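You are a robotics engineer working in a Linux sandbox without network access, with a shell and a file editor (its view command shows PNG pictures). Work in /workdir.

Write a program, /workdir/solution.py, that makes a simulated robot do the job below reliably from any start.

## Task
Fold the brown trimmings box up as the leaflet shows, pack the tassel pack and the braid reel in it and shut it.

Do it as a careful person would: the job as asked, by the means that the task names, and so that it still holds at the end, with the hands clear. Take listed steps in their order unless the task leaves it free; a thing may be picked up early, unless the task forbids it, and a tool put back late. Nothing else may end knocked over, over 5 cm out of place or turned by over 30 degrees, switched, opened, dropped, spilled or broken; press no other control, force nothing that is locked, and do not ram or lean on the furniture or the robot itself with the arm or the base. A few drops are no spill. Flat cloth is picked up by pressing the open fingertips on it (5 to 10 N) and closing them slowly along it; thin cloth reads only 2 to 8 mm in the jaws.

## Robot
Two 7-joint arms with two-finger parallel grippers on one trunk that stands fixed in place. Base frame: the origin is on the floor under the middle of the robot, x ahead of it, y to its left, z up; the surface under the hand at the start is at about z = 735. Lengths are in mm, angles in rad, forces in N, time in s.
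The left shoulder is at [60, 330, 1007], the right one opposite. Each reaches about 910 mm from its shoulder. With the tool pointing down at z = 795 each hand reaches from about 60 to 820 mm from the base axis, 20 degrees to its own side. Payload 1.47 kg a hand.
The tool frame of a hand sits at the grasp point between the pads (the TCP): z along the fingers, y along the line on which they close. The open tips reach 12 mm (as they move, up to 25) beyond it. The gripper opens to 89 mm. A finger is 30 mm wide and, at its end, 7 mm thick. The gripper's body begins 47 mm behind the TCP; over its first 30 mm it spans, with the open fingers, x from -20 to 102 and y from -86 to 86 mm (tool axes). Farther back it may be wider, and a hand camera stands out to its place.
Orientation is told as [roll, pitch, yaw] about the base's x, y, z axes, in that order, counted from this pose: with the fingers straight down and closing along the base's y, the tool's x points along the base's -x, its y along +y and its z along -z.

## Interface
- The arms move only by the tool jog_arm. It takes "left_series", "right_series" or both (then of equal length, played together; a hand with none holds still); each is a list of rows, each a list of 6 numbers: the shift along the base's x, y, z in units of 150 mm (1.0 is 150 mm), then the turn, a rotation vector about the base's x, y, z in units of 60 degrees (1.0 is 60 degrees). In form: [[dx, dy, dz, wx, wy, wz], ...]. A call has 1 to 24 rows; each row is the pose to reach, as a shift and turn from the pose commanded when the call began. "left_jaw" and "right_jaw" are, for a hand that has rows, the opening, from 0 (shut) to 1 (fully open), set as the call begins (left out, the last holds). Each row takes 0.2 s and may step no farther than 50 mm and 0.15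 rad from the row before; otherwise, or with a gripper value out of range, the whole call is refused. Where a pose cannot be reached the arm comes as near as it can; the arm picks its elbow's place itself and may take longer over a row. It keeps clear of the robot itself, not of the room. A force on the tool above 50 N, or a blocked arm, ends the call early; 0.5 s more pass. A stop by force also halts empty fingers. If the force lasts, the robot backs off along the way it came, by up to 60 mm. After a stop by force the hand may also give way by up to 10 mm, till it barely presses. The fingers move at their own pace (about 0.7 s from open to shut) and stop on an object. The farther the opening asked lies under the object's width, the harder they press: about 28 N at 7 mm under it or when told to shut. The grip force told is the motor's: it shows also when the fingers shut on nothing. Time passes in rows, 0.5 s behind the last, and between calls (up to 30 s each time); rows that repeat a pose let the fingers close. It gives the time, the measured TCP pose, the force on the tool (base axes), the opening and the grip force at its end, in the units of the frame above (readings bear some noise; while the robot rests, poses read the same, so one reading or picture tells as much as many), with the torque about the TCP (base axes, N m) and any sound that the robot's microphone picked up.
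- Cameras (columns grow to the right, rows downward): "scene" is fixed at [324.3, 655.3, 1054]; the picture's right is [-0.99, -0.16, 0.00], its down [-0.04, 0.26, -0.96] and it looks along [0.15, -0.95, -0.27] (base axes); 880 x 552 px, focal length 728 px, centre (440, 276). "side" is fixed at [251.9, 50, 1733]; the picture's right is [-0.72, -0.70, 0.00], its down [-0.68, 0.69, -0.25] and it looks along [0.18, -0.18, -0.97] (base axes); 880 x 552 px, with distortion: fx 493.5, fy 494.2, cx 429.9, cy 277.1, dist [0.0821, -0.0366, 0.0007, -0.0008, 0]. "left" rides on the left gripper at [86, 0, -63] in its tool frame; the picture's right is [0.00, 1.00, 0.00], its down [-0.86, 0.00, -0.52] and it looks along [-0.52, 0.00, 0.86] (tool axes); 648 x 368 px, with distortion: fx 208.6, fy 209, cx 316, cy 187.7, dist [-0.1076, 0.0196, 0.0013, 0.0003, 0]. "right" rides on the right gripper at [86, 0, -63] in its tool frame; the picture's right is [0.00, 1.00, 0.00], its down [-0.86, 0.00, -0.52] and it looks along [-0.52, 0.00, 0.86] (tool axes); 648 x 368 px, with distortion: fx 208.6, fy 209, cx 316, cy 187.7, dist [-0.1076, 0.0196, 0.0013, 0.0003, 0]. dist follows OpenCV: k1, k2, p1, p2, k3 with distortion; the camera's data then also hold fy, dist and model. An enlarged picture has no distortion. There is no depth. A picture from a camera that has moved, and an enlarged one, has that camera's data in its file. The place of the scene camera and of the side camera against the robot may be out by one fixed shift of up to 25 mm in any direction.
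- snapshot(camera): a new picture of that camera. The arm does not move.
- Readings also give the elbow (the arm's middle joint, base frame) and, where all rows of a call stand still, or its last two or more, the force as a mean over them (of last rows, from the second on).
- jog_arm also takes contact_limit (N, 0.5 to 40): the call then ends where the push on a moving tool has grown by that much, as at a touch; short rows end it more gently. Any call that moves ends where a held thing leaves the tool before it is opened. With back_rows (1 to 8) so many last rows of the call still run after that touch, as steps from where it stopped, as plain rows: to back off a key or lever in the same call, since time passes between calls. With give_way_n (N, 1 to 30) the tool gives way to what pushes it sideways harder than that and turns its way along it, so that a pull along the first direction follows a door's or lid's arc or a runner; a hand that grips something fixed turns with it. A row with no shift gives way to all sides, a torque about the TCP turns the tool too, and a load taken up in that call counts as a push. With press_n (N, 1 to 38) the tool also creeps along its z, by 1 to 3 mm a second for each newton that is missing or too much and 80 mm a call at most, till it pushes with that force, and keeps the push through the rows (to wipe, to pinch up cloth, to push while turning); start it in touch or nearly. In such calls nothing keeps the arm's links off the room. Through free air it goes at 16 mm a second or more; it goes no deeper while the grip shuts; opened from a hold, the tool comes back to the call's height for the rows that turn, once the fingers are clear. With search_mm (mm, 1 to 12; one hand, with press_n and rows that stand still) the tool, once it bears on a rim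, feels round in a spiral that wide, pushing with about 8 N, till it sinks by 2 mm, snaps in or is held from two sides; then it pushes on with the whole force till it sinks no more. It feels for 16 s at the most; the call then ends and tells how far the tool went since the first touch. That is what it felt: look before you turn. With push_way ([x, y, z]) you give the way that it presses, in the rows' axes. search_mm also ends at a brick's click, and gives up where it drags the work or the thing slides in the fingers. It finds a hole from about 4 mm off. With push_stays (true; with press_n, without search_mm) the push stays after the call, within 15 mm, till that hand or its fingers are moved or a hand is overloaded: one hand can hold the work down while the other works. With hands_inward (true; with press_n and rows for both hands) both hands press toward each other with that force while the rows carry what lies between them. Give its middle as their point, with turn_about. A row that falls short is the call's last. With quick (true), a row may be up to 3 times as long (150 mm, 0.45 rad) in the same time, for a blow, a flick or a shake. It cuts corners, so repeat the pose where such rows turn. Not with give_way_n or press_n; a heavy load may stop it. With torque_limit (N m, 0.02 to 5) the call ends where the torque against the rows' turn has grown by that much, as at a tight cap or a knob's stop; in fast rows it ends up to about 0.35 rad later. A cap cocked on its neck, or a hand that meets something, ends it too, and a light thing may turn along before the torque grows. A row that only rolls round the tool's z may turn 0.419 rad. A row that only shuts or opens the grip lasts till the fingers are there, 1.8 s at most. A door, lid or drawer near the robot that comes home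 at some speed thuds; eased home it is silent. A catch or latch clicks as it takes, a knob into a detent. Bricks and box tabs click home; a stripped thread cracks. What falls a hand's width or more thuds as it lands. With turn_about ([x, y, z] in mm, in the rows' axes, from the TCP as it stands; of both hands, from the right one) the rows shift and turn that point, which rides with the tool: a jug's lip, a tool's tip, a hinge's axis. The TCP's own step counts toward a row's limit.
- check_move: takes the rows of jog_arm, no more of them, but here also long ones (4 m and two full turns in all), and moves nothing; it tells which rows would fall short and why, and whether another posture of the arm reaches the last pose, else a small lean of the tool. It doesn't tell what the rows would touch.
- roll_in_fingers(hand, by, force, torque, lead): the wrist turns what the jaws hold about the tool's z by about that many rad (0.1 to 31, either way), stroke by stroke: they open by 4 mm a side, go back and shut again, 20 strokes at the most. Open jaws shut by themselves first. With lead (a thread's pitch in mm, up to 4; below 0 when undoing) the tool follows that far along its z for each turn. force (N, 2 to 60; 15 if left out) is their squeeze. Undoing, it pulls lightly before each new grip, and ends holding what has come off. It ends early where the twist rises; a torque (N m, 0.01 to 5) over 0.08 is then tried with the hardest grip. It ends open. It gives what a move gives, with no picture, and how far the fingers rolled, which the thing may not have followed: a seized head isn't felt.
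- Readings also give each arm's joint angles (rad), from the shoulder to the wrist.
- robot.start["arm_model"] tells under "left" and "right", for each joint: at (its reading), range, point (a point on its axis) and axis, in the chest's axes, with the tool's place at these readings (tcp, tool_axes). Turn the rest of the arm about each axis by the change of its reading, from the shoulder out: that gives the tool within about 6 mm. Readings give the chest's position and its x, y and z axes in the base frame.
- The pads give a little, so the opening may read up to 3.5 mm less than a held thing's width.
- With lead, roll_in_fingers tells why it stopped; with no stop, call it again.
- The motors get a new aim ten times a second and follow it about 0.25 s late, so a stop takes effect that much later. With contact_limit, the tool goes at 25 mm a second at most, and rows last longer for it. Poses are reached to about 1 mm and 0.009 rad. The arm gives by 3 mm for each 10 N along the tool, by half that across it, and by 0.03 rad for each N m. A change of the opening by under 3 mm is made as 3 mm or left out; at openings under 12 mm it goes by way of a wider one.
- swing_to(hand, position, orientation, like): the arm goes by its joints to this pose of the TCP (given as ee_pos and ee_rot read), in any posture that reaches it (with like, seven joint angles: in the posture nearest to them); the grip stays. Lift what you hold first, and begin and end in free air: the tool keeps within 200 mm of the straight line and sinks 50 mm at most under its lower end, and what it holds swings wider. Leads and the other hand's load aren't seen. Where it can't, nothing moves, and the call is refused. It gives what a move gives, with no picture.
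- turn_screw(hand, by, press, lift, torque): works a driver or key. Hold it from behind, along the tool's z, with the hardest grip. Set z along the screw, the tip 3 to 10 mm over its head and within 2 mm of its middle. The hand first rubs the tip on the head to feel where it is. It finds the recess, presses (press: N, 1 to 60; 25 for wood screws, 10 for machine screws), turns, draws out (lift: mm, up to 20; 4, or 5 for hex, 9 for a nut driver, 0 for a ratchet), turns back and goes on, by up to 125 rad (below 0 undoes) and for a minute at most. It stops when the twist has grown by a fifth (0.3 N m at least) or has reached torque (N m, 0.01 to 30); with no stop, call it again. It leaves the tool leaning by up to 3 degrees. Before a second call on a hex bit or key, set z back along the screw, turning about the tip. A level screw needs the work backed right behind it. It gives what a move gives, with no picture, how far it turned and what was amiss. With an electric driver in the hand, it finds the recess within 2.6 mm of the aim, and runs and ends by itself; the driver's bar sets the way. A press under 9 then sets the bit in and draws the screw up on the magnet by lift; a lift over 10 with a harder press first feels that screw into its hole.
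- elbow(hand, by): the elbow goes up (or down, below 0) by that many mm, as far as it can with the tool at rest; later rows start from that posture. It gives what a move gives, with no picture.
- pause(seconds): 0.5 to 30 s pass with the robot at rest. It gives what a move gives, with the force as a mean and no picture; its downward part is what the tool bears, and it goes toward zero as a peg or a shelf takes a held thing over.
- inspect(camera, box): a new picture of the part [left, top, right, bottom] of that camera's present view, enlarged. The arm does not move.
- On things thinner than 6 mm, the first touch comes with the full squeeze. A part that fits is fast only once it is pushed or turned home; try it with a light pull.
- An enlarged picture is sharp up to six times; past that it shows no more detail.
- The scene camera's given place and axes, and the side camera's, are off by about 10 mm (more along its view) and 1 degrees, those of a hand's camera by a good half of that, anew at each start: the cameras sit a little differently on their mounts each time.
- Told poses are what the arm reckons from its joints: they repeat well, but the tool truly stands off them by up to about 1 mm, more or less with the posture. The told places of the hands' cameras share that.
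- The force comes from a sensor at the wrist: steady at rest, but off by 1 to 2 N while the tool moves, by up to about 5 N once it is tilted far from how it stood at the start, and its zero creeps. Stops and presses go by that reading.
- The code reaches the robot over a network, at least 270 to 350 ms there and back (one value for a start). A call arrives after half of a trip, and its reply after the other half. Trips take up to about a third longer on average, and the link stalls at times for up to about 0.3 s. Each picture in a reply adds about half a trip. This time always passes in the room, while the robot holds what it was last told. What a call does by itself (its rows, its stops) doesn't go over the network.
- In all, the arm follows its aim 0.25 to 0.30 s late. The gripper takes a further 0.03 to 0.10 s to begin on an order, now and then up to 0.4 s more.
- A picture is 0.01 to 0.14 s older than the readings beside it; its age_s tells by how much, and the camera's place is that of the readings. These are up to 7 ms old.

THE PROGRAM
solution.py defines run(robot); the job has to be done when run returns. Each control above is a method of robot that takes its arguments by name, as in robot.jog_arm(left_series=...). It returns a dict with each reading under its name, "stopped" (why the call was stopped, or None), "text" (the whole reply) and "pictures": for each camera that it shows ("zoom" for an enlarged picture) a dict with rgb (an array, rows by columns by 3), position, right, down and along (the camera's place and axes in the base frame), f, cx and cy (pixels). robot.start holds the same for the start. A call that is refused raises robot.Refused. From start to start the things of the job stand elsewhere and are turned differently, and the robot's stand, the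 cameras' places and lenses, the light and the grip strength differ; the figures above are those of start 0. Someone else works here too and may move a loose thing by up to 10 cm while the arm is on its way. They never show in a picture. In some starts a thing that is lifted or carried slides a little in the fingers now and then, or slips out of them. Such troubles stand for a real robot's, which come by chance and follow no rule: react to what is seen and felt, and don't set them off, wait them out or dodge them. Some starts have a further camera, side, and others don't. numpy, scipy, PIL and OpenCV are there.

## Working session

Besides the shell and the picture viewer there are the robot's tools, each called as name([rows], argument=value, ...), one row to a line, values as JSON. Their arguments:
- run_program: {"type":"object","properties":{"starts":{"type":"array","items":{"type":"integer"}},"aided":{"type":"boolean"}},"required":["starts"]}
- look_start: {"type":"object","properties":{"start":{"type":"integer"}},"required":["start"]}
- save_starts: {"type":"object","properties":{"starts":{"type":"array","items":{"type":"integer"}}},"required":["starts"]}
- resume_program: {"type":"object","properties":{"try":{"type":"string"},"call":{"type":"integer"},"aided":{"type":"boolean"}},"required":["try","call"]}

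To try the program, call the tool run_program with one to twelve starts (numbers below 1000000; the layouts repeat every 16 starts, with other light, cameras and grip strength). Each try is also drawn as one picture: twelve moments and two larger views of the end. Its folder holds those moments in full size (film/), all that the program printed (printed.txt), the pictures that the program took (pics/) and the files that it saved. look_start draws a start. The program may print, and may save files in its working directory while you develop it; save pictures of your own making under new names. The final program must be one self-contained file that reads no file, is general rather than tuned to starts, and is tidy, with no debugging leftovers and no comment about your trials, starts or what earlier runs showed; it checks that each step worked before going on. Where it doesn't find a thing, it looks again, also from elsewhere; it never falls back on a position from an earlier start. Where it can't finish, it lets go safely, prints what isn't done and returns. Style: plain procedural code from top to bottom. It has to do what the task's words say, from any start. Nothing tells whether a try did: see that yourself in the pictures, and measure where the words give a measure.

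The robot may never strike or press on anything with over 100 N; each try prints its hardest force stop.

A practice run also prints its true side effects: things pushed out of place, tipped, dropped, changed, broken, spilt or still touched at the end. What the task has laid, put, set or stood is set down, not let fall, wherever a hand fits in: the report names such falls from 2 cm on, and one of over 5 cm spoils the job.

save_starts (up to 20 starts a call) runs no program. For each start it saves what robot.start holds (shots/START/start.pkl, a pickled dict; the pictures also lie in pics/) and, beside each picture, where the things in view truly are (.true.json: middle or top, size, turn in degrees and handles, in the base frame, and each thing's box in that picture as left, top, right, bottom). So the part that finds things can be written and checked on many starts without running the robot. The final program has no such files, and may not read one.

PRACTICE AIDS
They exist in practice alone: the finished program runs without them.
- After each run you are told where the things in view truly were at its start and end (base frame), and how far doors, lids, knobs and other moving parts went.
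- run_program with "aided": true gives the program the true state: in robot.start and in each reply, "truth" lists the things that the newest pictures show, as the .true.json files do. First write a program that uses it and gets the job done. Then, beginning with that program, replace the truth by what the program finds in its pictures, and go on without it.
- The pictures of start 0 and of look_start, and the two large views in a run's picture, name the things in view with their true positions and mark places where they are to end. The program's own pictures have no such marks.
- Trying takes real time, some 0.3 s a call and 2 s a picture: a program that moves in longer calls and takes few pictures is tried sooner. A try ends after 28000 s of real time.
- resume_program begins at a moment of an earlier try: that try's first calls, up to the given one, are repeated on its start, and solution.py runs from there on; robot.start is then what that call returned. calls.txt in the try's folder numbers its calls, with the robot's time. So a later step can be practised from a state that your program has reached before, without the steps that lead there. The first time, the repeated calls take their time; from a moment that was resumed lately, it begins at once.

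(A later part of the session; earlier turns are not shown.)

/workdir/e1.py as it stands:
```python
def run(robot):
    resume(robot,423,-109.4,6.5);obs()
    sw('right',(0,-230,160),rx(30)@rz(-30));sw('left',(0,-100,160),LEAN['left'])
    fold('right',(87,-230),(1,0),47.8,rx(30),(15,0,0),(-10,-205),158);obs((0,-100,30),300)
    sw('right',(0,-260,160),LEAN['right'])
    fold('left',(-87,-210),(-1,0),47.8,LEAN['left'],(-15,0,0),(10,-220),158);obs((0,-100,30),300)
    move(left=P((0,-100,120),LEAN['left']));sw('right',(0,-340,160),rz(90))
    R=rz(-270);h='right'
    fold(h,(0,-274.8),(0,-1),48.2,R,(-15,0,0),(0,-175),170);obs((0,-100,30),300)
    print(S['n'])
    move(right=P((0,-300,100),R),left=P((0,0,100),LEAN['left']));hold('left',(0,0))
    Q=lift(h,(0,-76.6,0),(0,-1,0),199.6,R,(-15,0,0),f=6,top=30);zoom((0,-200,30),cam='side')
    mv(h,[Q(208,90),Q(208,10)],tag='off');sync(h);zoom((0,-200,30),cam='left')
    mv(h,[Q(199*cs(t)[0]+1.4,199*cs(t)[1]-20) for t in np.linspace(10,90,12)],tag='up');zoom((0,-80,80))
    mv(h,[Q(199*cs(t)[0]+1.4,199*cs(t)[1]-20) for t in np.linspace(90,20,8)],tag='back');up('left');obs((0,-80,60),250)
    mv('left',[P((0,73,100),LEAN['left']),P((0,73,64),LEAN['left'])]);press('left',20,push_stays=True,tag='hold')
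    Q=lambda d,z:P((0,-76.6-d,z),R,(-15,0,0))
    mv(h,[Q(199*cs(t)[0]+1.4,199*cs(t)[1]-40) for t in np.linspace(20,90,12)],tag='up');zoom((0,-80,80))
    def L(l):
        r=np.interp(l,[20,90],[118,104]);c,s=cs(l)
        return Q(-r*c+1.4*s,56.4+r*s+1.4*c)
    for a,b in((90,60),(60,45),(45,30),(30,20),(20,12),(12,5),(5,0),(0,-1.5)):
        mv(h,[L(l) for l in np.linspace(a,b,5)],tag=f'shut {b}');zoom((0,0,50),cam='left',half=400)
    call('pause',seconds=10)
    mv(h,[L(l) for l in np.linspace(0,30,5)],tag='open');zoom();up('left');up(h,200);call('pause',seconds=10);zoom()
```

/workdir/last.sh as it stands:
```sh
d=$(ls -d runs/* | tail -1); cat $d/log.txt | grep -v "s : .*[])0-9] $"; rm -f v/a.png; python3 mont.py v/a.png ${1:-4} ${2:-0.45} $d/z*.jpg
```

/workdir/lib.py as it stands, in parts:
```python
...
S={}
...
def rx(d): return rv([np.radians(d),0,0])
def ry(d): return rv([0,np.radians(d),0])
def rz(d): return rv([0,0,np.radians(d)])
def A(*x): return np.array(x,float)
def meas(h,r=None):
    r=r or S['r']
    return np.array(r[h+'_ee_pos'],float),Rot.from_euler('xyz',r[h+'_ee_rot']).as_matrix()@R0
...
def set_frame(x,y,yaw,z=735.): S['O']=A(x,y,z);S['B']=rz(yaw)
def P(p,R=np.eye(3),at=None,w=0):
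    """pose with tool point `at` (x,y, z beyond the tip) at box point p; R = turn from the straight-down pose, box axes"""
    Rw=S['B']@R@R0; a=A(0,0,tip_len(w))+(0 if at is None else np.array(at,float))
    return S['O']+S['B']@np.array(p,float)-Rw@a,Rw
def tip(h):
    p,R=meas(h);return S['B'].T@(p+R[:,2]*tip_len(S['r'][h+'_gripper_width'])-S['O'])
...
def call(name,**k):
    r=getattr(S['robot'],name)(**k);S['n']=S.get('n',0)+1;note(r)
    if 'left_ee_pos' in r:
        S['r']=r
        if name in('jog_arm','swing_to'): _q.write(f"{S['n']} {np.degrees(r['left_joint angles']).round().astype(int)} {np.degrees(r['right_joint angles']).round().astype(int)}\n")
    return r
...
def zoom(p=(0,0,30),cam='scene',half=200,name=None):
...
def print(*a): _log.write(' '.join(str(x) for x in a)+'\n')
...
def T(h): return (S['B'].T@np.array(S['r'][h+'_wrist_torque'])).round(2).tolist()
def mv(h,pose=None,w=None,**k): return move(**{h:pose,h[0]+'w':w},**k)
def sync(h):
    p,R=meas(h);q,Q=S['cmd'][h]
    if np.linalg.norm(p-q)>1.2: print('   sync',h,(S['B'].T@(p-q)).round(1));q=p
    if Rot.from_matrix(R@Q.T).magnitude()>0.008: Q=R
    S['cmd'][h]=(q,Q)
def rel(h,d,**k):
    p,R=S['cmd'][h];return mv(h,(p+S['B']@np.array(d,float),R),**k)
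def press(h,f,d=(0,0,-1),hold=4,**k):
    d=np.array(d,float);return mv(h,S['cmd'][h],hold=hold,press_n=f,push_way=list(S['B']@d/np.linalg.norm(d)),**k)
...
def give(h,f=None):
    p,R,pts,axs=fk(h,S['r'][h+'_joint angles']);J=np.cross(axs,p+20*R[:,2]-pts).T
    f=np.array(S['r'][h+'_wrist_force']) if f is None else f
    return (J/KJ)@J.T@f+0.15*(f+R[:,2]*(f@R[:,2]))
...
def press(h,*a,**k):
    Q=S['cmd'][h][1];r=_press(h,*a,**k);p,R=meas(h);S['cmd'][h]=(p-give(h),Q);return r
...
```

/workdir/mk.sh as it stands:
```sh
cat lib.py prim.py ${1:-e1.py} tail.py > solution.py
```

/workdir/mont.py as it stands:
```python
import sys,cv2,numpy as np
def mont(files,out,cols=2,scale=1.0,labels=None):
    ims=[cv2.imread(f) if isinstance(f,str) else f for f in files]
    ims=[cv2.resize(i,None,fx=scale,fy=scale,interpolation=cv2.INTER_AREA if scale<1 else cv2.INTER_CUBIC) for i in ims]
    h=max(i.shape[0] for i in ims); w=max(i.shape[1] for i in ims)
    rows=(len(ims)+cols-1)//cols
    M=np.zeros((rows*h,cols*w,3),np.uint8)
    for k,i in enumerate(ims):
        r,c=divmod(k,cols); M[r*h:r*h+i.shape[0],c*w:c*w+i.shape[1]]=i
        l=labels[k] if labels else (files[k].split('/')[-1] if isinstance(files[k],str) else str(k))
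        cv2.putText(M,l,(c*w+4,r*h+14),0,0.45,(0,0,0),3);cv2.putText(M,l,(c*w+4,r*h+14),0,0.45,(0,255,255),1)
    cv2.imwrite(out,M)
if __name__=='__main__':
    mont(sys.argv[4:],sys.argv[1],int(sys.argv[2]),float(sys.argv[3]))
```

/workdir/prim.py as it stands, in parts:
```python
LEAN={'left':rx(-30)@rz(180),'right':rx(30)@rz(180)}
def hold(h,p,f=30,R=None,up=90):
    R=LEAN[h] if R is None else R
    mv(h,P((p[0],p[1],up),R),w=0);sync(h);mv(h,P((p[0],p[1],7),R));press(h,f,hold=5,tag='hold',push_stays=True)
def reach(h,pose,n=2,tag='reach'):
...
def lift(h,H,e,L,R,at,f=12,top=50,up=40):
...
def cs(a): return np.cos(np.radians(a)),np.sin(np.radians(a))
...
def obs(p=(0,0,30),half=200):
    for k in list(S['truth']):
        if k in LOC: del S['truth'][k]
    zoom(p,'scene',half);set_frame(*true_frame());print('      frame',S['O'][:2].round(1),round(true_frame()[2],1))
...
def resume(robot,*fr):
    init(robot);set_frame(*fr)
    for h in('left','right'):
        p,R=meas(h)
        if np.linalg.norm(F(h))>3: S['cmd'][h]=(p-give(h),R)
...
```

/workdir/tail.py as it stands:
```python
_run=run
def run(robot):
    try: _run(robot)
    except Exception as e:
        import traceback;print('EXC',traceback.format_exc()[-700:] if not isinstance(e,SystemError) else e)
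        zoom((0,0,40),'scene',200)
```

```bash
cd /workdir; sh last.sh 5 0.36; awk 'NR%4==1' $(ls -d runs/* | tail -1)/q.txt
```

```text
      front wall=89.5 inner wall=96.6 left back ear=87.8 left side=88.9 right back ear=87.1 right front ear=89.6 right side=88.9 wall top=82.6 base=[423.0, -109.0, 736.0] -173.0 tilt 0
      frame [ 423.  -108.8] 6.7
[3] 268s swing: R [0.7,-230.2,159.9] F[-0.9,-0.8,0.9] 
[4] 271s swing: L [-0,-100.4,160.5] F[0.1,0.4,-0.8] 
[8] 279s hold: L [-7.8,-210.3,3.6] F[-4.9,11.3,28.8] 
[11] 284s down: R [154.4,-230.3,2.6] F[-1,-1.2,3.8]  (L [-8,-211,4] F[-5,10,28]) 
[12] 286s edge: R [150.7,-231.1,2.8] F[12.1,-0.8,2.4]  (L [-8,-211,4] F[-5,10,28]) 
[13] 289s arc: R [127.8,-231.5,42.4] F[6.4,-1.6,5.7]  (L [-8,-212,3] F[-6,11,29]) 
[14] 291s off: R [153.6,-230.5,9.8] F[-0.9,-1.2,0.8]  (L [-8,-212,3] F[-6,10,29]) 
   sync right [-1.3 -0.5  0.2]
[15] 294s up: R [105.3,-229.8,35.6] F[2.6,-0.8,0.9]  (L [-8,-212,4] F[-6,10,29]) 
[16] 296s over: R [71.9,-229.7,19.7] F[0.1,0.1,4.1]  (L [-8,-212,4] F[-5,9,29]) 
      left lid wing=156.5 base=[426.0, -115.0, 737.0] -174.0 tilt 0
   sync left [ 0.3  2.9 -5. ]
      left lid wing=93.3 base=[425.0, -112.0, 737.0] -174.0 tilt 0
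      frame [ 425.1 -112. ] 6.4
[24] 317s swing: R [-0.3,-260,160.3] F[-1,-0.8,0.9] 
[28] 324s hold: R [10.5,-220.3,3.4] F[-10.1,0.1,29.5] 
[31] 328s down: L [-123.1,-210.9,5.1] F[0.5,0.9,3.6]  (R [11,-220,4] F[-10,0,29]) 
[32] 331s edge: L [-112.5,-213.2,4.8] F[-5.3,0.6,7.8]  (R [11,-220,4] F[-10,0,29]) 
[33] 334s arc: L [-85.8,-210.5,37.7] F[-0.1,0.1,-0.8]  (R [11,-220,4] F[-8,1,29]) 
[34] 336s off: L [-115,-211,9.6] F[0,0.2,-0.6]  (R [11,-220,4] F[-8,1,29]) 
   sync left [ 2.  -0.9  0. ]
[35] 339s up: L [-66,-209.8,35.2] F[-0.1,0.1,-0.6]  (R [11,-220,3] F[-10,1,32]) 
[36] 342s over: L [-32.7,-209.5,17.9] F[0,0.4,-0.5]  (R [11,-221,3] F[-9,1,31]) 
       base=[425.0, -112.0, 737.0] -174.0 tilt 0
   sync left [-0.5  1.  -0.7]
   sync right [-0.9 -1.  -0.9]
       base=[425.0, -112.0, 737.0] -174.0 tilt 0
      frame [ 425.1 -112. ] 6.4
[44] 363s swing: R [0.8,-340.2,160.3] F[-0.4,-0.3,0] 
   sync left [-0.1 -0.6  1.1]
[48] 370s hold: L [2.9,-179.3,3.6] F[-5.7,10.8,29.1] 
[51] 375s down: R [0.4,-341.8,0.2] F[0.5,-1.2,1.3]  (L [3,-180,4] F[-5,10,29]) 
[52] 377s edge: R [0.3,-341.7,0.3] F[-1,-11.5,3.8]  (L [3,-180,4] F[-5,10,29]) 
[53] 380s arc: R [0.4,-320,40.9] F[-2.1,-9.1,8.2]  (L [3,-180,3] F[-5,9,28]) 
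[54] 382s off: R [-0.2,-346.2,9.4] F[-0.6,-0.2,0]  (L [3,-180,3] F[-5,10,29]) 
[55] 384s up: R [0.9,-295.4,35.6] F[-0.2,-4,0]  (L [3,-180,4] F[-5,9,28]) 
[56] 388s over: R [1,-258.2,9.8] F[-0.2,-2.1,2.5]  (L [3,-180,3] F[-5,9,28]) 
      lid flap=169.4 base=[429.0, -117.0, 737.0] -174.0 tilt 0
   sync left [-0.6  2.3 -4.3]
      lid flap=101.4 base=[428.0, -115.0, 737.0] -174.0 tilt 0
      frame [ 427.8 -114.8] 6.3
62
   sync left [-0.  -1.3 -0.1]
[65] 408s : L [0.6,-0.2,31] F[0,1.1,0.9] stopped in row 3 (left hand): the force on the tool passed its limit at 50 N (the readings
EXC stop
      inner wall=94.4 wall top=84.8 base=[428.0, -115.0, 736.0] -174.0 tilt 0
3 [101 -10 -63 134 -12  52 142] [-10  -2  -7 130  29  68 171]
7 [55 53  4 83 30 19 38] [ -9  28  -2 100  33  66 145]
11 [54 54  6 82 30 18 36] [ -9  38  -1 101  36  56 138]
15 [54 54  6 82 30 18 36] [ -9  27  -3 113  37  56 136]
22 [56 45  2 84 27 25 42] [ -8  22  -5 109  34  64 142]
27 [72 35 -2 98 24 19 56] [-19  18   6 133  37  47 -51]
31 [64 48  5 94 27 10 47] [-19  19   6 133  38  47 -52]
35 [59 47  5 89 26 17 45] [-20  19   6 133  38  47 -52]
41 [62 39  2 91 23 23 50] [-19   6   4 133  33  57 -43]
46 [52 40  5 90 26 25 40] [-19   0   2 136   0  44  67]
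50 [48 51 11 88 28 15 34] [-19  14   2 139  -1  27  68]
54 [48 51 11 88 28 15 34] [-19  13   1 139   0  28  67]
60 [48 51 11 88 28 15 34] [-14  -2   2 139   0  43  71]
65 [ 28  27  22 123  48  10   6] [-14  -2   2 139   0  43  72]
```

```bash
cd /workdir && python3 - <<'E'
s=open('prim.py').read()
s=s.replace("press(h,f,hold=5,tag='hold',push_stays=True)","force(h,(0,0,-f),hold=5,tag='hold',push_stays=True)")
s+='''def force(h,f,**k):
    f=S['B']@np.array(f,float);d=give(h,f);d/=np.linalg.norm(d)
    return press(h,float(f@d),S['B'].T@d,**k)
'''
open('prim.py','w').write(s)
s=open('e1.py').read()
s=s.replace("LEAN['left'],(-15,0,0)","LEAN['left'],(15,0,0)")
s=s.replace("hold('left',(0,0))","hold('left',(-20,15),R=rz(180))").replace("left=P((0,0,100),LEAN['left'])","left=P((0,0,100),rz(180))")
s=s.replace("np.linspace(10,90,12)","np.linspace(10,75,12)").replace("np.linspace(90,20,8)","np.linspace(75,15,8)").replace("np.linspace(20,90,12)","np.linspace(17,90,12)")
open('e1.py','w').write(s)
E
sh mk.sh
```

```text
(no output)
```

resume_program(try="runs/019_start4", call=140, aided=true)

```text
start 4: the program ran to its end; ended at 429 s after 79 calls; force stops 1, the hardest at 50 N; side effects: tr box is still touched; tr box flap is still touched; picture: runs/022_start4/film.png
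truly, at the start (base frame, mm): brown trimmings box middle [386.0, -117.0, 736.0], turned -167.0 degrees; tassel pack middle [429.0, 203.0, 752.0], turned -153.0 degrees; brown trimmings box inside top [386.0, -119.0, 738.0], turned -167.0 degrees; braid reel middle [394.0, 291.0, 752.0], turned -169.0 degrees; brown trimmings box back wall middle [410.0, -218.0, 736.0], turned to -0.0 degrees (shut 90.0, open 0.0); brown trimmings box left back ear middle [525.0, -190.0, 736.0], turned to 0.0 degrees (shut 90.0, open 0.0); trimmings board middle [412.0, 245.0, 739.0], turned -159.0 degrees; brown trimmings box left side middle [502.0, -90.0, 736.0], turned to -0.0 degrees (shut 90.0, open 0.0); brown trimmings box lid middle [432.0, -315.0, 736.0], turned to 0.0 degrees (shut 90.0, open 0.0); brown trimmings box right back ear middle [294.0, -244.0, 736.0], turned to 0.0 degrees (shut 90.0, open 0.0); brown trimmings box left lid wing middle [538.0, -293.0, 736.0], turned to 0.0 degrees (shut 90.0, open 0.0); brown trimmings box right side middle [270.0, -144.0, 736.0], turned to -0.0 degrees (shut 90.0, open 0.0); brown trimmings box right lid wing middle [328.0, -343.0, 736.0], turned to 0.0 degrees (shut 90.0, open 0.0); brown trimmings box front wall middle [362.0, -15.0, 736.0], turned to -0.0 degrees (shut 90.0, open 0.0); brown trimmings box left front ear middle [478.0, 10.0, 736.0], turned to -0.0 degrees (shut 90.0, open 0.0); brown trimmings box wall top middle [355.0, 15.0, 736.0], turned to -0.0 degrees (shut 90.0, open 0.0)
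truly, at the end (base frame, mm): brown trimmings box middle [415.0, -100.0, 736.0], turned -174.0 degrees; tassel pack middle [429.0, 203.0, 752.0], turned -153.0 degrees; brown trimmings box inside top [415.0, -101.0, 738.0], turned -174.0 degrees; braid reel middle [394.0, 291.0, 752.0], turned -169.0 degrees; brown trimmings box lid flap middle [442.0, -369.0, 759.0], turned to 101.2 degrees (shut 90.0, open 0.0); brown trimmings box inner wall middle [408.0, -30.0, 765.0], turned to 96.9 degrees (shut 90.0, open 0.0); brown trimmings box front wall middle [407.0, -23.0, 764.0], turned to 89.5 degrees (shut 90.0, open 0.0); brown trimmings box wall top middle [408.0, -27.0, 792.0], turned to 82.3 degrees (shut 90.0, open 0.0); brown trimmings box right side middle [323.0, -109.0, 764.0], turned to 88.8 degrees (shut 90.0, open 0.0); brown trimmings box left front ear middle [470.0, -21.0, 765.0], turned to 89.6 degrees (shut 90.0, open 0.0); brown trimmings box right back ear middle [360.0, -180.0, 765.0], turned to 86.9 degrees (shut 90.0, open 0.0); brown trimmings box lid middle [435.0, -302.0, 737.0], turned to -1.4 degrees (shut 90.0, open 0.0); brown trimmings box left side middle [507.0, -91.0, 764.0], turned to 88.8 degrees (shut 90.0, open 0.0); brown trimmings box right lid wing middle [350.0, -314.0, 758.0], turned to 93.6 degrees (shut 90.0, open 0.0); brown trimmings box left lid wing middle [521.0, -297.0, 758.0], turned to 91.7 degrees (shut 90.0, open 0.0); brown trimmings box left back ear middle [485.0, -168.0, 765.0], turned to 87.7 degrees (shut 90.0, open 0.0)
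truly, parts that move: brown trimmings box back wall turns from 90 (shut) to 0 (open) degrees: -0 at the start, -0.1 to 18.7 on the way, 1.7 at the end; brown trimmings box left back ear turns from 90 (shut) to 0 (open) degrees: 0 at the start, 0 to 87.8 on the way, 87.7 at the end; brown trimmings box left side turns from 90 (shut) to 0 (open) degrees: -0 at the start, -0 to 88.9 on the way, 88.8 at the end; brown trimmings box lid turns from 90 (shut) to 0 (open) degrees: 0 at the start, -1.4 to 15.3 on the way, -1.4 at the end; brown trimmings box right back ear turns from 90 (shut) to 0 (open) degrees: 0 at the start, 0 to 87.1 on the way, 86.9 at the end; brown trimmings box left lid wing turns from 90 (shut) to 0 (open) degrees: 0 at the start, 0 to 154.1 on the way, 91.7 at the end; brown trimmings box right side turns from 90 (shut) to 0 (open) degrees: -0 at the start, -0 to 88.9 on the way, 88.8 at the end; brown trimmings box right lid wing turns from 90 (shut) to 0 (open) degrees: 0 at the start, 0 to 157.4 on the way, 93.6 at the end
```

```bash
cd /workdir; sh last.sh 5 0.36 | grep -v sync
```

```text
      front wall=89.5 inner wall=96.6 left back ear=87.8 left side=88.9 right back ear=87.1 right front ear=89.6 right side=88.9 wall top=82.6 base=[423.0, -109.0, 736.0] -173.0 tilt 0
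      frame [ 423.  -108.8] 6.7
[3] 268s swing: R [1,-230.4,159.9] F[-1,-0.9,0.9] 
[4] 271s swing: L [-0.2,-100.2,160.7] F[0.2,0.4,-0.9] 
[8] 279s hold: L [-10.4,-204.6,3.5] F[-0.1,2.6,25.7] 
[11] 284s down: R [154.8,-230.5,2.4] F[-2.3,-1.1,3.7]  (L [-10,-205,3] F[-0,4,30]) 
[12] 286s edge: R [148.6,-230.7,2.9] F[11.1,-0.5,4.4]  (L [-10,-205,3] F[-0,4,30]) 
[13] 289s arc: R [125.7,-231.7,41.6] F[7.5,-1.5,6.8]  (L [-12,-205,4] F[-1,4,30]) 
[14] 291s off: R [151,-230.7,8.7] F[-0.9,-1.3,0.9]  (L [-12,-205,4] F[-1,4,30]) 
[15] 294s up: R [103.1,-229.7,35.7] F[2.1,-0.1,1.5]  (L [-12,-205,4] F[-1,4,30]) 
[16] 296s over: R [69.3,-230.1,20.5] F[-0.1,-0.6,4.2]  (L [-12,-205,4] F[-1,4,30]) 
      left lid wing=154.1 base=[423.0, -110.0, 737.0] -174.0 tilt 0
      left lid wing=91.8 base=[420.0, -105.0, 737.0] -174.0 tilt 0
      frame [ 420.1 -105. ] 6.4
[24] 318s swing: R [-0.2,-261,160.2] F[-1.1,-0.9,0.8] 
[28] 324s hold: R [9.9,-220.1,3.5] F[0.1,-2.6,30.5] 
[31] 329s down: L [-154.1,-210.1,2.1] F[-0.2,2.3,3.3]  (R [10,-220,3] F[0,-3,31]) 
[32] 331s edge: L [-148.9,-212.4,2.4] F[-9.3,4,9.8]  (R [10,-220,3] F[1,-3,30]) 
[33] 334s arc: L [-131.7,-211.5,38.1] F[-11.2,5.2,6.9]  (R [10,-220,3] F[1,-3,30]) 
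[34] 336s off: L [-152.1,-209.5,9.1] F[0.1,0.2,-0.6]  (R [10,-220,3] F[1,-2,30]) 
[35] 338s up: L [-104.5,-210.5,35] F[-2.7,-0.1,0.1]  (R [10,-220,3] F[0,-2,30]) 
[36] 341s over: L [-70.8,-210.8,19.8] F[-2.7,0.4,1.3]  (R [10,-220,3] F[0,-3,30]) 
      right lid wing=157.4 base=[420.0, -105.0, 736.0] -174.0 tilt 0
      right lid wing=93.6 base=[418.0, -104.0, 737.0] -174.0 tilt 0
      frame [ 418.1 -103.9] 5.7
[44] 363s swing: R [0,-340.4,160.2] F[-0.6,-0,-0.2] 
[48] 370s hold: L [0.1,-175.2,3.7] F[0.4,2.7,26.8] 
[51] 374s down: R [-0,-342.3,0.3] F[0.1,0.2,1.4]  (L [0,-175,4] F[0,2,29]) 
[52] 376s edge: R [0.3,-336.6,0.1] F[-2.2,-10.7,6.5]  (L [0,-175,4] F[-0,2,29]) 
[53] 379s arc: R [0.6,-313.7,39.8] F[-0.5,-7.6,5.9]  (L [0,-175,4] F[0,2,29]) 
[54] 381s off: R [0.3,-340.8,9.9] F[-0.5,-0.6,0.2]  (L [0,-175,4] F[0,3,29]) 
[55] 383s up: R [0.3,-289.8,35.9] F[-1.1,-3.6,1.6]  (L [0,-175,4] F[0,2,29]) 
[56] 386s over: R [0.2,-252.9,9.8] F[0.3,-1.6,2.8]  (L [0,-175,4] F[0,2,29]) 
      lid flap=169.6 base=[418.0, -104.0, 737.0] -174.0 tilt 0
      lid flap=101.5 base=[415.0, -100.0, 737.0] -174.0 tilt 0
      frame [414.8 -99.8] 5.6
62
[66] 409s hold: L [-21.1,17.1,2.5] F[-1.2,3.5,30.6] 
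[69] 413s down: R [-0.3,-294.6,0.5] F[-0.3,-0.3,0.5]  (L [-21,17,3] F[-1,3,30]) 
[70] 416s edge: R [0.4,-290.7,0.3] F[-1.9,-5.2,4.3]  (L [-21,17,3] F[-1,3,30]) 
[71] 419s arc: R [-0.6,-262.6,97.8] F[-1.6,-4.4,1.4]  (L [-21,17,3] F[-1,4,31]) 
      back wall=18.7 lid=15.3 base=[415.0, -100.0, 736.0] -174.0 tilt 0
[73] 421s off: R [-0.1,-299.4,10.7] F[-0.4,-0.8,0.3]  (L [-21,17,3] F[-1,2,30]) 
      back wall=1.6 left front ear=89.6 lid=-0.2 base=[415.0, -100.0, 736.0] -174.0 tilt 0
[76] 426s up: R [-0,-144,172.4] F[-0.6,-0.5,0.4]  (L [-21,17,3] F[-1,2,30]) 
       base=[415.0, -100.0, 736.0] -174.0 tilt 0
[78] 429s back: R [-0.2,-280.6,47.8] F[-1.9,0.6,3.8] stopped in row 8 (right hand): the force on the tool passed its limit at 50 N (the reading
EXC stop
      lid=-1.4 base=[415.0, -100.0, 736.0] -174.0 tilt 0
```

```bash
cd /workdir
cat >> prim.py <<'E'
def up(h,z=100):
    p,R=meas(h)[0],S['cmd'][h][1]
    mv(h,[(p,R),(p+A(0,0,2),R),(p+A(0,0,z-tip(h)[2]),R)]);sync(h)
E
cat > e1.py <<'E'
def run(robot):
    resume(robot,414.8,-99.8,5.6);R=rz(90);h='right'
    Q=lift(h,(0,-76.6,0),(0,-1,0),199.6,R,(-15,0,0),f=6,top=55);zoom((0,-200,30),cam='side')
    mv(h,[Q(199*cs(t)[0]+1.4,199*cs(t)[1]-6) for t in np.linspace(50,30,4)]+[Q(205,60),Q(208,15)],tag='off');sync(h);zoom((0,-200,30),cam='left')
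    mv(h,[Q(199*cs(t)[0]+1.4,199*cs(t)[1]-30) for t in np.linspace(13,75,12)],tag='up');zoom((0,-80,80))
    mv(h,[Q(199*cs(t)[0]+1.4,199*cs(t)[1]-30) for t in np.linspace(75,20,8)]+[Q(205,20)],tag='back');up('left');obs((0,-80,60),250)
    mv('left',[P((0,73,100),LEAN['left']),P((0,73,64),LEAN['left'])]);force('left',(0,0,-20),push_stays=True,tag='hold')
    Q=lambda d,z:P((0,-76.6-d,z),R,(-15,0,0))
    mv(h,[Q(199*cs(t)[0]+1.4,199*cs(t)[1]-40) for t in np.linspace(17,90,12)],tag='up');zoom((0,-80,80))
    def L(l):
        r=np.interp(l,[20,90],[118,104]);c,s=cs(l)
        return Q(-r*c+1.4*s,56.4+r*s+1.4*c)
    for a,b in((90,60),(60,45),(45,30),(30,20),(20,12),(12,5),(5,0),(0,-1.5)):
        mv(h,[L(l) for l in np.linspace(a,b,5)],tag=f'shut {b}');zoom((0,0,50),cam='left',half=400)
    call('pause',seconds=10)
    mv(h,[L(l) for l in np.linspace(0,30,5)],tag='open');zoom();up('left');up(h,200);call('pause',seconds=10);zoom()
E
sh mk.sh
```

```text
(no output)
```

resume_program(try="runs/022_start4", call=206, aided=true)

```text
start 4: the program ran to its end; ended at 493 s after 51 calls; force stops 0; side effects: none; picture: runs/023_start4/film.png
truly, at the start (base frame, mm): brown trimmings box middle [386.0, -117.0, 736.0], turned -167.0 degrees; tassel pack middle [429.0, 203.0, 752.0], turned -153.0 degrees; brown trimmings box inside top [386.0, -119.0, 738.0], turned -167.0 degrees; braid reel middle [394.0, 291.0, 752.0], turned -169.0 degrees; brown trimmings box back wall middle [410.0, -218.0, 736.0], turned to -0.0 degrees (shut 90.0, open 0.0); brown trimmings box left back ear middle [525.0, -190.0, 736.0], turned to 0.0 degrees (shut 90.0, open 0.0); trimmings board middle [412.0, 245.0, 739.0], turned -159.0 degrees; brown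 trimmings box left side middle [502.0, -90.0, 736.0], turned to -0.0 degrees (shut 90.0, open 0.0); brown trimmings box lid middle [432.0, -315.0, 736.0], turned to 0.0 degrees (shut 90.0, open 0.0); brown trimmings box right back ear middle [294.0, -244.0, 736.0], turned to 0.0 degrees (shut 90.0, open 0.0); brown trimmings box left lid wing middle [538.0, -293.0, 736.0], turned to 0.0 degrees (shut 90.0, open 0.0); brown trimmings box right side middle [270.0, -144.0, 736.0], turned to -0.0 degrees (shut 90.0, open 0.0); brown trimmings box right lid wing middle [328.0, -343.0, 736.0], turned to 0.0 degrees (shut 90.0, open 0.0); brown trimmings box front wall middle [362.0, -15.0, 736.0], turned to -0.0 degrees (shut 90.0, open 0.0); brown trimmings box left front ear middle [478.0, 10.0, 736.0], turned to -0.0 degrees (shut 90.0, open 0.0); brown trimmings box wall top middle [355.0, 15.0, 736.0], turned to -0.0 degrees (shut 90.0, open 0.0)
truly, at the end (base frame, mm): brown trimmings box middle [415.0, -100.0, 736.0], turned -174.0 degrees; tassel pack middle [429.0, 203.0, 752.0], turned -153.0 degrees; braid reel middle [394.0, 291.0, 752.0], turned -169.0 degrees; brown trimmings box wall top middle [408.0, -27.0, 792.0], turned to 82.1 degrees (shut 90.0, open 0.0); brown trimmings box lid flap middle [420.0, -156.0, 907.0], turned to 101.1 degrees (shut 90.0, open 0.0); brown trimmings box front wall middle [407.0, -24.0, 764.0], turned to 89.5 degrees (shut 90.0, open 0.0); brown trimmings box inner wall middle [408.0, -31.0, 765.0], turned to 97.1 degrees (shut 90.0, open 0.0); brown trimmings box left front ear middle [470.0, -21.0, 764.0], turned to 89.6 degrees (shut 90.0, open 0.0); brown trimmings box lid middle [424.0, -194.0, 848.0], turned to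 54.2 degrees (shut 90.0, open 0.0); brown trimmings box right side middle [323.0, -109.0, 764.0], turned to 89.4 degrees (shut 90.0, open 0.0); brown trimmings box left side middle [506.0, -91.0, 764.0], turned to 89.4 degrees (shut 90.0, open 0.0); brown trimmings box left lid wing middle [508.0, -165.0, 846.0], turned to 91.6 degrees (shut 90.0, open 0.0); brown trimmings box right lid wing middle [336.0, -181.0, 846.0], turned to 93.4 degrees (shut 90.0, open 0.0); brown trimmings box right back ear middle [360.0, -180.0, 764.0], turned to 87.3 degrees (shut 90.0, open 0.0); brown trimmings box left back ear middle [484.0, -168.0, 764.0], turned to 88.0 degrees (shut 90.0, open 0.0); brown trimmings box back wall middle [424.0, -194.0, 758.0], turned to 50.0 degrees (shut 90.0, open 0.0)
truly, parts that move: brown trimmings box back wall turns from 90 (shut) to 0 (open) degrees: -0 at the start, -0.1 to 90.5 on the way, 50 at the end; brown trimmings box left back ear turns from 90 (shut) to 0 (open) degrees: 0 at the start, 0 to 88 on the way, 88 at the end; brown trimmings box left side turns from 90 (shut) to 0 (open) degrees: -0 at the start, -0 to 89.4 on the way, 89.4 at the end; brown trimmings box lid turns from 90 (shut) to 0 (open) degrees: 0 at the start, -0.1 to 90.8 on the way, 54.2 at the end; brown trimmings box right back ear turns from 90 (shut) to 0 (open) degrees: 0 at the start, 0 to 87.4 on the way, 87.3 at the end; brown trimmings box left lid wing turns from 90 (shut) to 0 (open) degrees: 0 at the start, 0 to 154.1 on the way, 91.6 at the end; brown trimmings box right side turns from 90 (shut) to 0 (open) degrees: -0 at the start, -0 to 89.4 on the way, 89.4 at the end; brown trimmings box right lid wing turns from 90 (shut) to 0 (open) degrees: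 0 at the start, 0 to 157.4 on the way, 93.4 at the end
```

```bash
cd /workdir; sh last.sh 5 0.36 | grep -v sync
```

```text
[3] 413s down: R [-0.7,-294.7,0.2] F[0.1,0.1,1.2]  (L [-21,17,3] F[-1,3,30]) 
[4] 416s edge: R [0.3,-290.7,0.3] F[-0.2,-3.7,3.4]  (L [-21,17,3] F[-1,3,30]) 
[5] 419s arc: R [-1,-203.5,161.8] F[-1.1,-2.5,1.6]  (L [-21,17,3] F[-1,3,30]) 
      back wall=40.2 front wall=89.5 inner wall=96.8 left back ear=87.7 left side=88.8 lid=20.4 lid flap=101.5 right back ear=86.9 right front ear=89.6 right lid wing=93.6 right side=88.8 wall top=82.4 base=[415.0, -100.0, 736.0] -174.0 tilt 0
[8] 422s off: R [0.3,-298,14.8] F[-0.8,-0.5,0.1]  (L [-21,17,3] F[-1,3,31]) 
      back wall=11.9 left front ear=89.6 lid=5.5 base=[415.0, -100.0, 736.0] -174.0 tilt 0
[11] 427s up: R [0.2,-143.7,162.3] F[-0.8,-1.6,0.4]  (L [-21,17,3] F[-1,3,30]) 
      back wall=61.8 lid=18.3 base=[415.0, -100.0, 736.0] -174.0 tilt 0
[14] 431s back: R [0.3,-296.4,19.7] F[-1,-0.5,0.5]  (L [-21,17,3] F[-1,2,30]) 
      left lid wing=91.7 lid=6.1 base=[415.0, -99.0, 736.0] -174.0 tilt 0
      frame [414.9 -99.1] 5.7
[18] 437s hold: L [-1.3,73.7,58.7] F[-1.1,2.5,20.8] 
[19] 440s up: R [0.2,-92.4,158.4] F[-0.5,-1.1,0.2]  (L [-1,74,59] F[-1,2,21]) 
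      back wall=79.4 lid=16.2 base=[415.0, -99.0, 737.0] -174.0 tilt 0
[21] 443s shut 60: R [0.4,-37.4,151.9] F[-0.6,-1.9,0.6]  (L [-1,75,58] F[-1,4,21]) 
      back wall=90.5 front wall=90.5 left front ear=90.8 lid=28.5 right front ear=90.8 base=[415.0, -99.0, 738.0] -174.0 tilt 1
[24] 446s shut 45: R [0.3,-11.8,136.6] F[-0.8,-1.7,0.7]  (L [-1,74,58] F[-0,3,21]) 
      lid=44.6 base=[415.0, -99.0, 737.0] -174.0 tilt 1
[27] 449s shut 30: R [0.1,9.1,115.2] F[-0.1,-1.4,1]  (L [-1,73,59] F[0,2,20]) 
      lid=59.9 base=[415.0, -99.0, 737.0] -174.0 tilt 0
[30] 452s shut 20: R [0.5,19,97.5] F[-0.6,-0.9,0.9]  (L [-1,73,59] F[-0,2,21]) 
      lid=69.8 base=[415.0, -99.0, 737.0] -174.0 tilt 0
[33] 455s shut 12: R [-0.1,24.4,81.9] F[0.1,-1,1.3]  (L [-1,73,59] F[-0,2,20]) 
      lid=77.8 base=[415.0, -99.0, 736.0] -174.0 tilt 0
[36] 458s shut 5: R [-0.2,26.7,67.4] F[0,-0.7,1.3]  (L [-1,73,59] F[-0,2,20]) 
      left front ear=89.6 lid=85.0 right front ear=89.6 base=[415.0, -99.0, 736.0] -174.0 tilt 0
[39] 460s shut 0: R [1.8,26.5,59.5] F[-0.7,-3.6,5.4]  (L [-1,74,58] F[-0,4,20]) 
      front wall=89.5 lid=88.9 base=[415.0, -99.0, 737.0] -174.0 tilt 0
[42] 464s shut -1.5: R [1.8,27,57] F[-1.2,-4.4,8]  (L [-1,74,58] F[-0,4,21]) 
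      lid=90.7 base=[415.0, -99.0, 737.0] -174.0 tilt 0
[46] 477s open: R [0.2,9,115.7] F[-0.7,-0.5,0.2]  (L [-1,74,57] F[-0,4,20]) 
      back wall=84.6 front wall=90.4 lid=67.1 base=[415.0, -100.0, 736.0] -174.0 tilt 0
      front wall=89.5 lid=54.2 base=[415.0, -100.0, 736.0] -174.0 tilt 0
```

View /workdir/v/a.png

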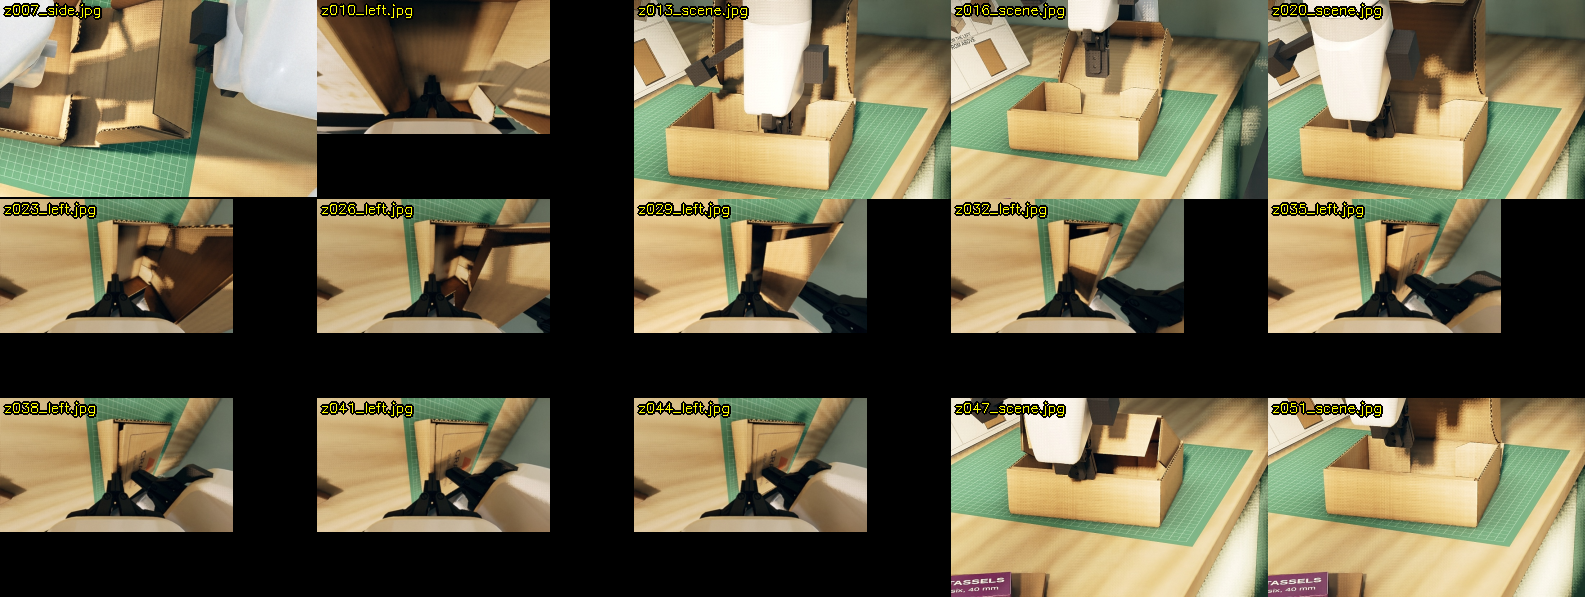

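```bash
cd /workdir
cat >> prim.py <<'E'
def flappt(l,f,r,x=0,u=40,R=rz(90)):
    c,s=cs(l);a,b=cs(l-f)
    return P((u,-76.6-x+143.2*c+r*a-1.4*b+15,56.4+143.2*s+r*b+1.4*a),R)
E
cat > e1.py <<'E'
def run(robot):
    resume(robot,418.1,-103.9,5.7);R=rz(90);h='right'
    Q=lambda d,z:P((0,-274.8-d,z),R,(-15,0,0))
    mv(h,[Q(40,30),Q(40,100)]);up('left');obs((0,-100,30),300)
    RL=rx(-12)@rz(250)
    mv('left',P((0,25,110),RL));hold('left',(0,25),R=RL,up=100)
    Q=lambda d,z:P((0,-76.6-d,z),R,(-15,0,0))
    mv(h,[Q(238,60),Q(238,5),Q(204,5)],tag='in');zoom((0,-200,30),cam='side')
    lift(h,(0,-76.6,0),(0,-1,0),199.6,R,(-15,0,0),f=7,top=55,up=5);zoom((0,-200,30),cam='side')
    C=lambda t,lap:Q(199*cs(t)[0]+1.4,199*cs(t)[1]-lap)
    mv(h,[C(t,6) for t in np.linspace(50,30,4)]+[Q(225,60),Q(228,22)],tag='off');sync(h);zoom((0,-200,30),cam='side')
    def L(l,u=0):
        r=np.interp(l,[55,90],[140,122]);c,s=cs(l)
        return P((u,-76.6+r*c-1.4*s,56.4+r*s+1.4*c),R,(-15,0,0))
    mv(h,[C(t,18) for t in np.linspace(12,90,12)]+[L(80),L(72)],tag='up');zoom((0,-80,80))
    mv(h,[L(80)]+[C(t,18) for t in np.linspace(90,40,8)],tag='back');up('left');obs((0,-80,60),250)
    print('mark',S['n'])
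    shut()
def shut():
    h='right';R=rz(90);u=40
    C=lambda t,lap:P((u,-76.6-199*cs(t)[0]-1.4,199*cs(t)[1]-lap),R,(-15,0,0))
    def L(l):
        r=np.interp(l,[55,90],[140,122]);c,s=cs(l)
        return P((u,-76.6+r*c-1.4*s,56.4+r*s+1.4*c),R,(-15,0,0))
    RL=rx(-50)@rz(180)
    mv('left',[P((-45,73,110),RL),P((-45,74,66),RL)]);force('left',(0,0,-25),push_stays=True,tag='hold');zoom()
    mv(h,[C(t,18) for t in np.linspace(40,90,8)]+[L(l) for l in(80,70,62,55)],tag='up');zoom((0,0,80))
    W=[(55,55,-28,0),(52,54,0,0),(50,66,26,0)],[(42,69,26,0),(33,72,26,2)],[(29,82,26,5),(26,92,26,6)],[(22,99,26,5)],[(17,99,26,4)],[(12.5,97,26,3)]
    for w in W: mv(h,[flappt(*a) for a in w],step=10,tag=str(w[-1]));zoom((0,30,70),half=130)
    rel(h,(0,15,0));zoom((0,30,70),half=130);call('pause',seconds=5);zoom((0,30,70),half=130)
    mv(h,[P((u,95,115),R),P((u,35,115),R),P((u,35,57),R)],step=10,tag='press');zoom((0,30,70),half=130)
    up(h,150);zoom((0,30,70),half=130);up('left',150);call('pause',seconds=20);zoom((0,30,70),half=130)
E
sh mk.sh
```

```text
(no output)
```

```bash
cd /workdir && python3 - <<'E'
s=open('e1.py').read()
s=s[:s.index('def shut')]
open('e1.py','w').write(s)
open('prim.py','a').write('''def shut():
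    h='right';R=rz(90);u=-20;z=lambda:zoom((0,0,70),half=160)
    C=lambda t,lap:P((u,-76.6-199*cs(t)[0]-1.4,199*cs(t)[1]-lap),R,(-15,0,0))
    def L(l):
        r=np.interp(l,[33,90],[122,114]);c,s=cs(l)
        return P((u,-76.6+r*c-1.4*s,56.4+r*s+1.4*c),R,(-15,0,0))
    RL=ry(-40)@rz(270);RF=rz(270)
    mv('left',[P((-80,80,110),RL),P((-80,80,66),RL)]);force('left',(0,0,-20),push_stays=True,tag='hold');zoom()
    mv(h,[C(t,np.interp(t,[60,90],[18,26])) for t in np.linspace(40,90,8)]+[L(l) for l in np.linspace(80,33,8)],tag='up');z()
    up('left',70);mv('left',[P((-90,150,90),RL),P((0,150,150),RF),flappt(35,50,28,u=0,R=RF)]);z()
    mv('left',flappt(31,66,28,u=0,R=RF),step=5,tag='take');z()
    mv(h,[L(45),P((0,-105,120),R),P((0,-105,10),R),P((0,-94.5,10),R)],tag='stop');z()
    print('mark',S['n'])
    W=[(28,82,28,5),(25,92,28,6)],[(22,98,28,5)],[(17,98,28,4)],[(12.5,97,28,3)]
    for w in W: mv('left',[flappt(*a,u=0,R=RF) for a in w],step=8,tag=str(w[-1]));z()
    h='left';rel(h,(0,15,0));z();call('pause',seconds=5);z()
    mv(h,[P((0,95,115),RF),P((0,40,115),RF),P((0,40,57),RF)],step=10,tag='press');z()
    call('pause',seconds=8);up(h,150);z();rel('right',(0,-15,0));up('right',150);call('pause',seconds=20);z()
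''')
E
sh mk.sh
```

```text
(no output)
```

resume_program(try="runs/022_start4", call=195, aided=true)

```text
start 4: the program ran to its end; ended at 437 s after 32 calls; force stops 0; side effects: tr box lid is still touched; tr box flap is still touched; picture: runs/024_start4/film.png
truly, at the start (base frame, mm): brown trimmings box middle [386.0, -117.0, 736.0], turned -167.0 degrees; tassel pack middle [429.0, 203.0, 752.0], turned -153.0 degrees; brown trimmings box inside top [386.0, -119.0, 738.0], turned -167.0 degrees; braid reel middle [394.0, 291.0, 752.0], turned -169.0 degrees; brown trimmings box back wall middle [410.0, -218.0, 736.0], turned to -0.0 degrees (shut 90.0, open 0.0); brown trimmings box left back ear middle [525.0, -190.0, 736.0], turned to 0.0 degrees (shut 90.0, open 0.0); trimmings board middle [412.0, 245.0, 739.0], turned -159.0 degrees; brown trimmings box left side middle [502.0, -90.0, 736.0], turned to -0.0 degrees (shut 90.0, open 0.0); brown trimmings box lid middle [432.0, -315.0, 736.0], turned to 0.0 degrees (shut 90.0, open 0.0); brown trimmings box right back ear middle [294.0, -244.0, 736.0], turned to 0.0 degrees (shut 90.0, open 0.0); brown trimmings box left lid wing middle [538.0, -293.0, 736.0], turned to 0.0 degrees (shut 90.0, open 0.0); brown trimmings box right side middle [270.0, -144.0, 736.0], turned to -0.0 degrees (shut 90.0, open 0.0); brown trimmings box right lid wing middle [328.0, -343.0, 736.0], turned to 0.0 degrees (shut 90.0, open 0.0); brown trimmings box front wall middle [362.0, -15.0, 736.0], turned to -0.0 degrees (shut 90.0, open 0.0); brown trimmings box left front ear middle [478.0, 10.0, 736.0], turned to -0.0 degrees (shut 90.0, open 0.0); brown trimmings box wall top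 middle [355.0, 15.0, 736.0], turned to -0.0 degrees (shut 90.0, open 0.0)
truly, at the end (base frame, mm): brown trimmings box middle [416.0, -92.0, 736.0], turned -175.0 degrees; tassel pack middle [429.0, 203.0, 752.0], turned -153.0 degrees; braid reel middle [394.0, 291.0, 752.0], turned -169.0 degrees; brown trimmings box lid flap middle [411.0, -31.0, 871.0], turned to 49.4 degrees (shut 90.0, open 0.0); brown trimmings box lid middle [418.0, -110.0, 834.0], turned to 53.1 degrees (shut 90.0, open 0.0); brown trimmings box right lid wing middle [331.0, -102.0, 819.0], turned to 93.6 degrees (shut 90.0, open 0.0); brown trimmings box wall top middle [410.0, -19.0, 792.0], turned to 82.6 degrees (shut 90.0, open 0.0); brown trimmings box left lid wing middle [503.0, -88.0, 819.0], turned to 91.7 degrees (shut 90.0, open 0.0); brown trimmings box back wall middle [422.0, -168.0, 764.0], turned to 90.4 degrees (shut 90.0, open 0.0); brown trimmings box inner wall middle [411.0, -22.0, 765.0], turned to 96.5 degrees (shut 90.0, open 0.0); brown trimmings box front wall middle [410.0, -15.0, 764.0], turned to 89.5 degrees (shut 90.0, open 0.0); brown trimmings box right back ear middle [360.0, -170.0, 765.0], turned to 90.0 degrees (shut 90.0, open 0.0); brown trimmings box right side middle [324.0, -99.0, 764.0], turned to 88.9 degrees (shut 90.0, open 0.0); brown trimmings box right front ear middle [348.0, -24.0, 765.0], turned to 89.6 degrees (shut 90.0, open 0.0); brown trimmings box left back ear middle [485.0, -160.0, 765.0], turned to 90.0 degrees (shut 90.0, open 0.0); brown trimmings box left side middle [508.0, -85.0, 764.0], turned to 88.9 degrees (shut 90.0, open 0.0)
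truly, parts that move: brown trimmings box back wall turns from 90 (shut) to 0 (open) degrees: -0 at the start, -0.1 to 90.5 on the way, 90.4 at the end; brown trimmings box left back ear turns from 90 (shut) to 0 (open) degrees: 0 at the start, 0 to 90.1 on the way, 90 at the end; brown trimmings box left side turns from 90 (shut) to 0 (open) degrees: -0 at the start, -0 to 88.9 on the way, 88.9 at the end; brown trimmings box lid turns from 90 (shut) to 0 (open) degrees: 0 at the start, 0 to 56.6 on the way, 53.1 at the end; brown trimmings box right back ear turns from 90 (shut) to 0 (open) degrees: 0 at the start, 0 to 90.1 on the way, 90 at the end; brown trimmings box left lid wing turns from 90 (shut) to 0 (open) degrees: 0 at the start, 0 to 154.1 on the way, 91.7 at the end; brown trimmings box right side turns from 90 (shut) to 0 (open) degrees: -0 at the start, -0 to 88.9 on the way, 88.9 at the end; brown trimmings box right lid wing turns from 90 (shut) to 0 (open) degrees: 0 at the start, 0 to 157.4 on the way, 93.6 at the end
```

```bash
cd /workdir; sh last.sh 5 0.36 | grep -v sync
```

```text
      front wall=89.5 inner wall=96.8 left back ear=87.7 left lid wing=91.8 left side=88.8 lid flap=44.9 right back ear=87.0 right lid wing=93.6 right side=88.8 wall top=82.4 base=[418.0, -102.0, 737.0] -174.0 tilt 0
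      frame [ 417.8 -102.2] 5.6
[8] 396s hold: L [0.4,24.7,5.4] F[-1.5,0.4,30.2] 
[9] 398s in: R [0,-296.7,4.9] F[-0.6,-2.9,0.5]  (L [0,25,5] F[-1,0,30]) 
      lid flap=84.1 right front ear=89.6 base=[418.0, -103.0, 736.0] -174.0 tilt 0
[14] 403s down: R [0.4,-294.6,2] F[-0.6,-2.4,1.2]  (L [0,25,5] F[-2,0,30]) 
[15] 406s edge: R [0.5,-291.2,0.8] F[-1.4,-6.3,2.4]  (L [0,25,5] F[-1,1,30]) 
[16] 409s arc: R [0.4,-203.7,163.8] F[-0.9,-1.3,0]  (L [0,25,5] F[-1,1,30]) 
      back wall=43.0 lid=17.2 lid flap=50.8 base=[418.0, -102.0, 736.0] -174.0 tilt 0
[18] 412s off: R [0.1,-320.9,22.4] F[0,-0.7,0.5]  (L [0,25,5] F[-2,1,31]) 
      back wall=13.4 lid=3.9 lid flap=49.6 base=[418.0, -102.0, 736.0] -174.0 tilt 0
[20] 416s up: R [-0.7,-51.3,181.9] F[-0.1,-1.5,0.2]  (L [1,25,5] F[-2,1,30]) 
      back wall=90.4 left back ear=90.1 lid=18.0 right back ear=90.1 base=[418.0, -102.0, 736.0] -174.0 tilt 0
[22] 419s back: R [-0.8,-244.5,109.9] F[-0.5,-0.2,0.2]  (L [1,25,5] F[-1,1,31]) 
      left back ear=88.0 lid=5.2 right back ear=87.2 base=[417.0, -102.0, 736.0] -174.0 tilt 0
      frame [ 416.9 -102.1] 5.7
mark 24
[26] 427s hold: L [-80.3,80.7,59.2] F[-1.7,0.1,19.7] 
      back wall=36.5 right front ear=90.3 base=[417.0, -102.0, 737.0] -174.0 tilt 0
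[28] 431s up: R [-20,11.1,124] F[-0.6,-1.4,0.8]  (L [-80,81,59] F[-1,0,19]) 
      back wall=90.4 front wall=90.4 lid=56.6 right back ear=90.0 base=[417.0, -101.0, 737.0] -174.0 tilt 0
[31] 436s : L [8.6,95.2,135.1] F[-2,24.9,8.8]  (R [-19,-1,116] F[2,-26,-9]) left hand out of reach, approached as far as the arm can: row 9 (row 9: the arm would meet
['left hand out of reach, approached as far as the arm can: row 9 (row 9: the arm would meet the other arm; short by 6.0 mm and 0.0 rad)']
EXC reach
      front wall=89.5 left back ear=90.0 lid=53.1 right front ear=89.6 base=[416.0, -92.0, 736.0] -175.0 tilt 0
```

```bash
cd /workdir && python3 - <<'E'
s=open('prim.py').read()
s=s.replace("""        r=np.interp(l,[33,90],[122,114]);c,s=cs(l)
        return P((u,-76.6+r*c-1.4*s,56.4+r*s+1.4*c),R,(-15,0,0))
    RL=ry(-40)@rz(270);RF=rz(270)""","""        r=np.interp(l,[33,90],[104,100]);c,s=cs(l)
        return P((u,-76.6+r*c-1.4*s,56.4+r*s+1.4*c),rx(np.interp(l,[60,90],[20,0]))@R,(-15,0,0))
    RL=ry(-40)@rz(270);RF=rx(-10)@rz(270)""").replace("[60,90],[18,26]","[60,90],[18,42]")
s=s.replace("-1.4*b+15,56.4+143.2*s+r*b+1.4*a),R)","-1.4*b,56.4+143.2*s+r*b+1.4*a),R,(-15,0,0))").replace("flappt(35,50,28","flappt(35,45,28")
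s=s.replace("[(12.5,97,28,3)]","[(13.5,97,28,3)]")
open('prim.py','w').write(s)
open('e1.py','w').write('''def run(robot):
    resume(robot,416.9,-102.1,5.7);shut()
    set_frame(400,200,0);out=[]
    for y in(270,180):
        mv('left',P((0,0,150),rz(y)));r=zoom((0,0,260),half=230);out.append((meas('left'),r['pictures']['zoom']))
    mv('left',w=89,hold=3);r=zoom((0,0,260),half=230);out.append((meas('left'),r['pictures']['zoom']))
    pickle.dump(out,open('hand.pkl','wb'))
''')
E
sh mk.sh
```

```text
(no output)
```

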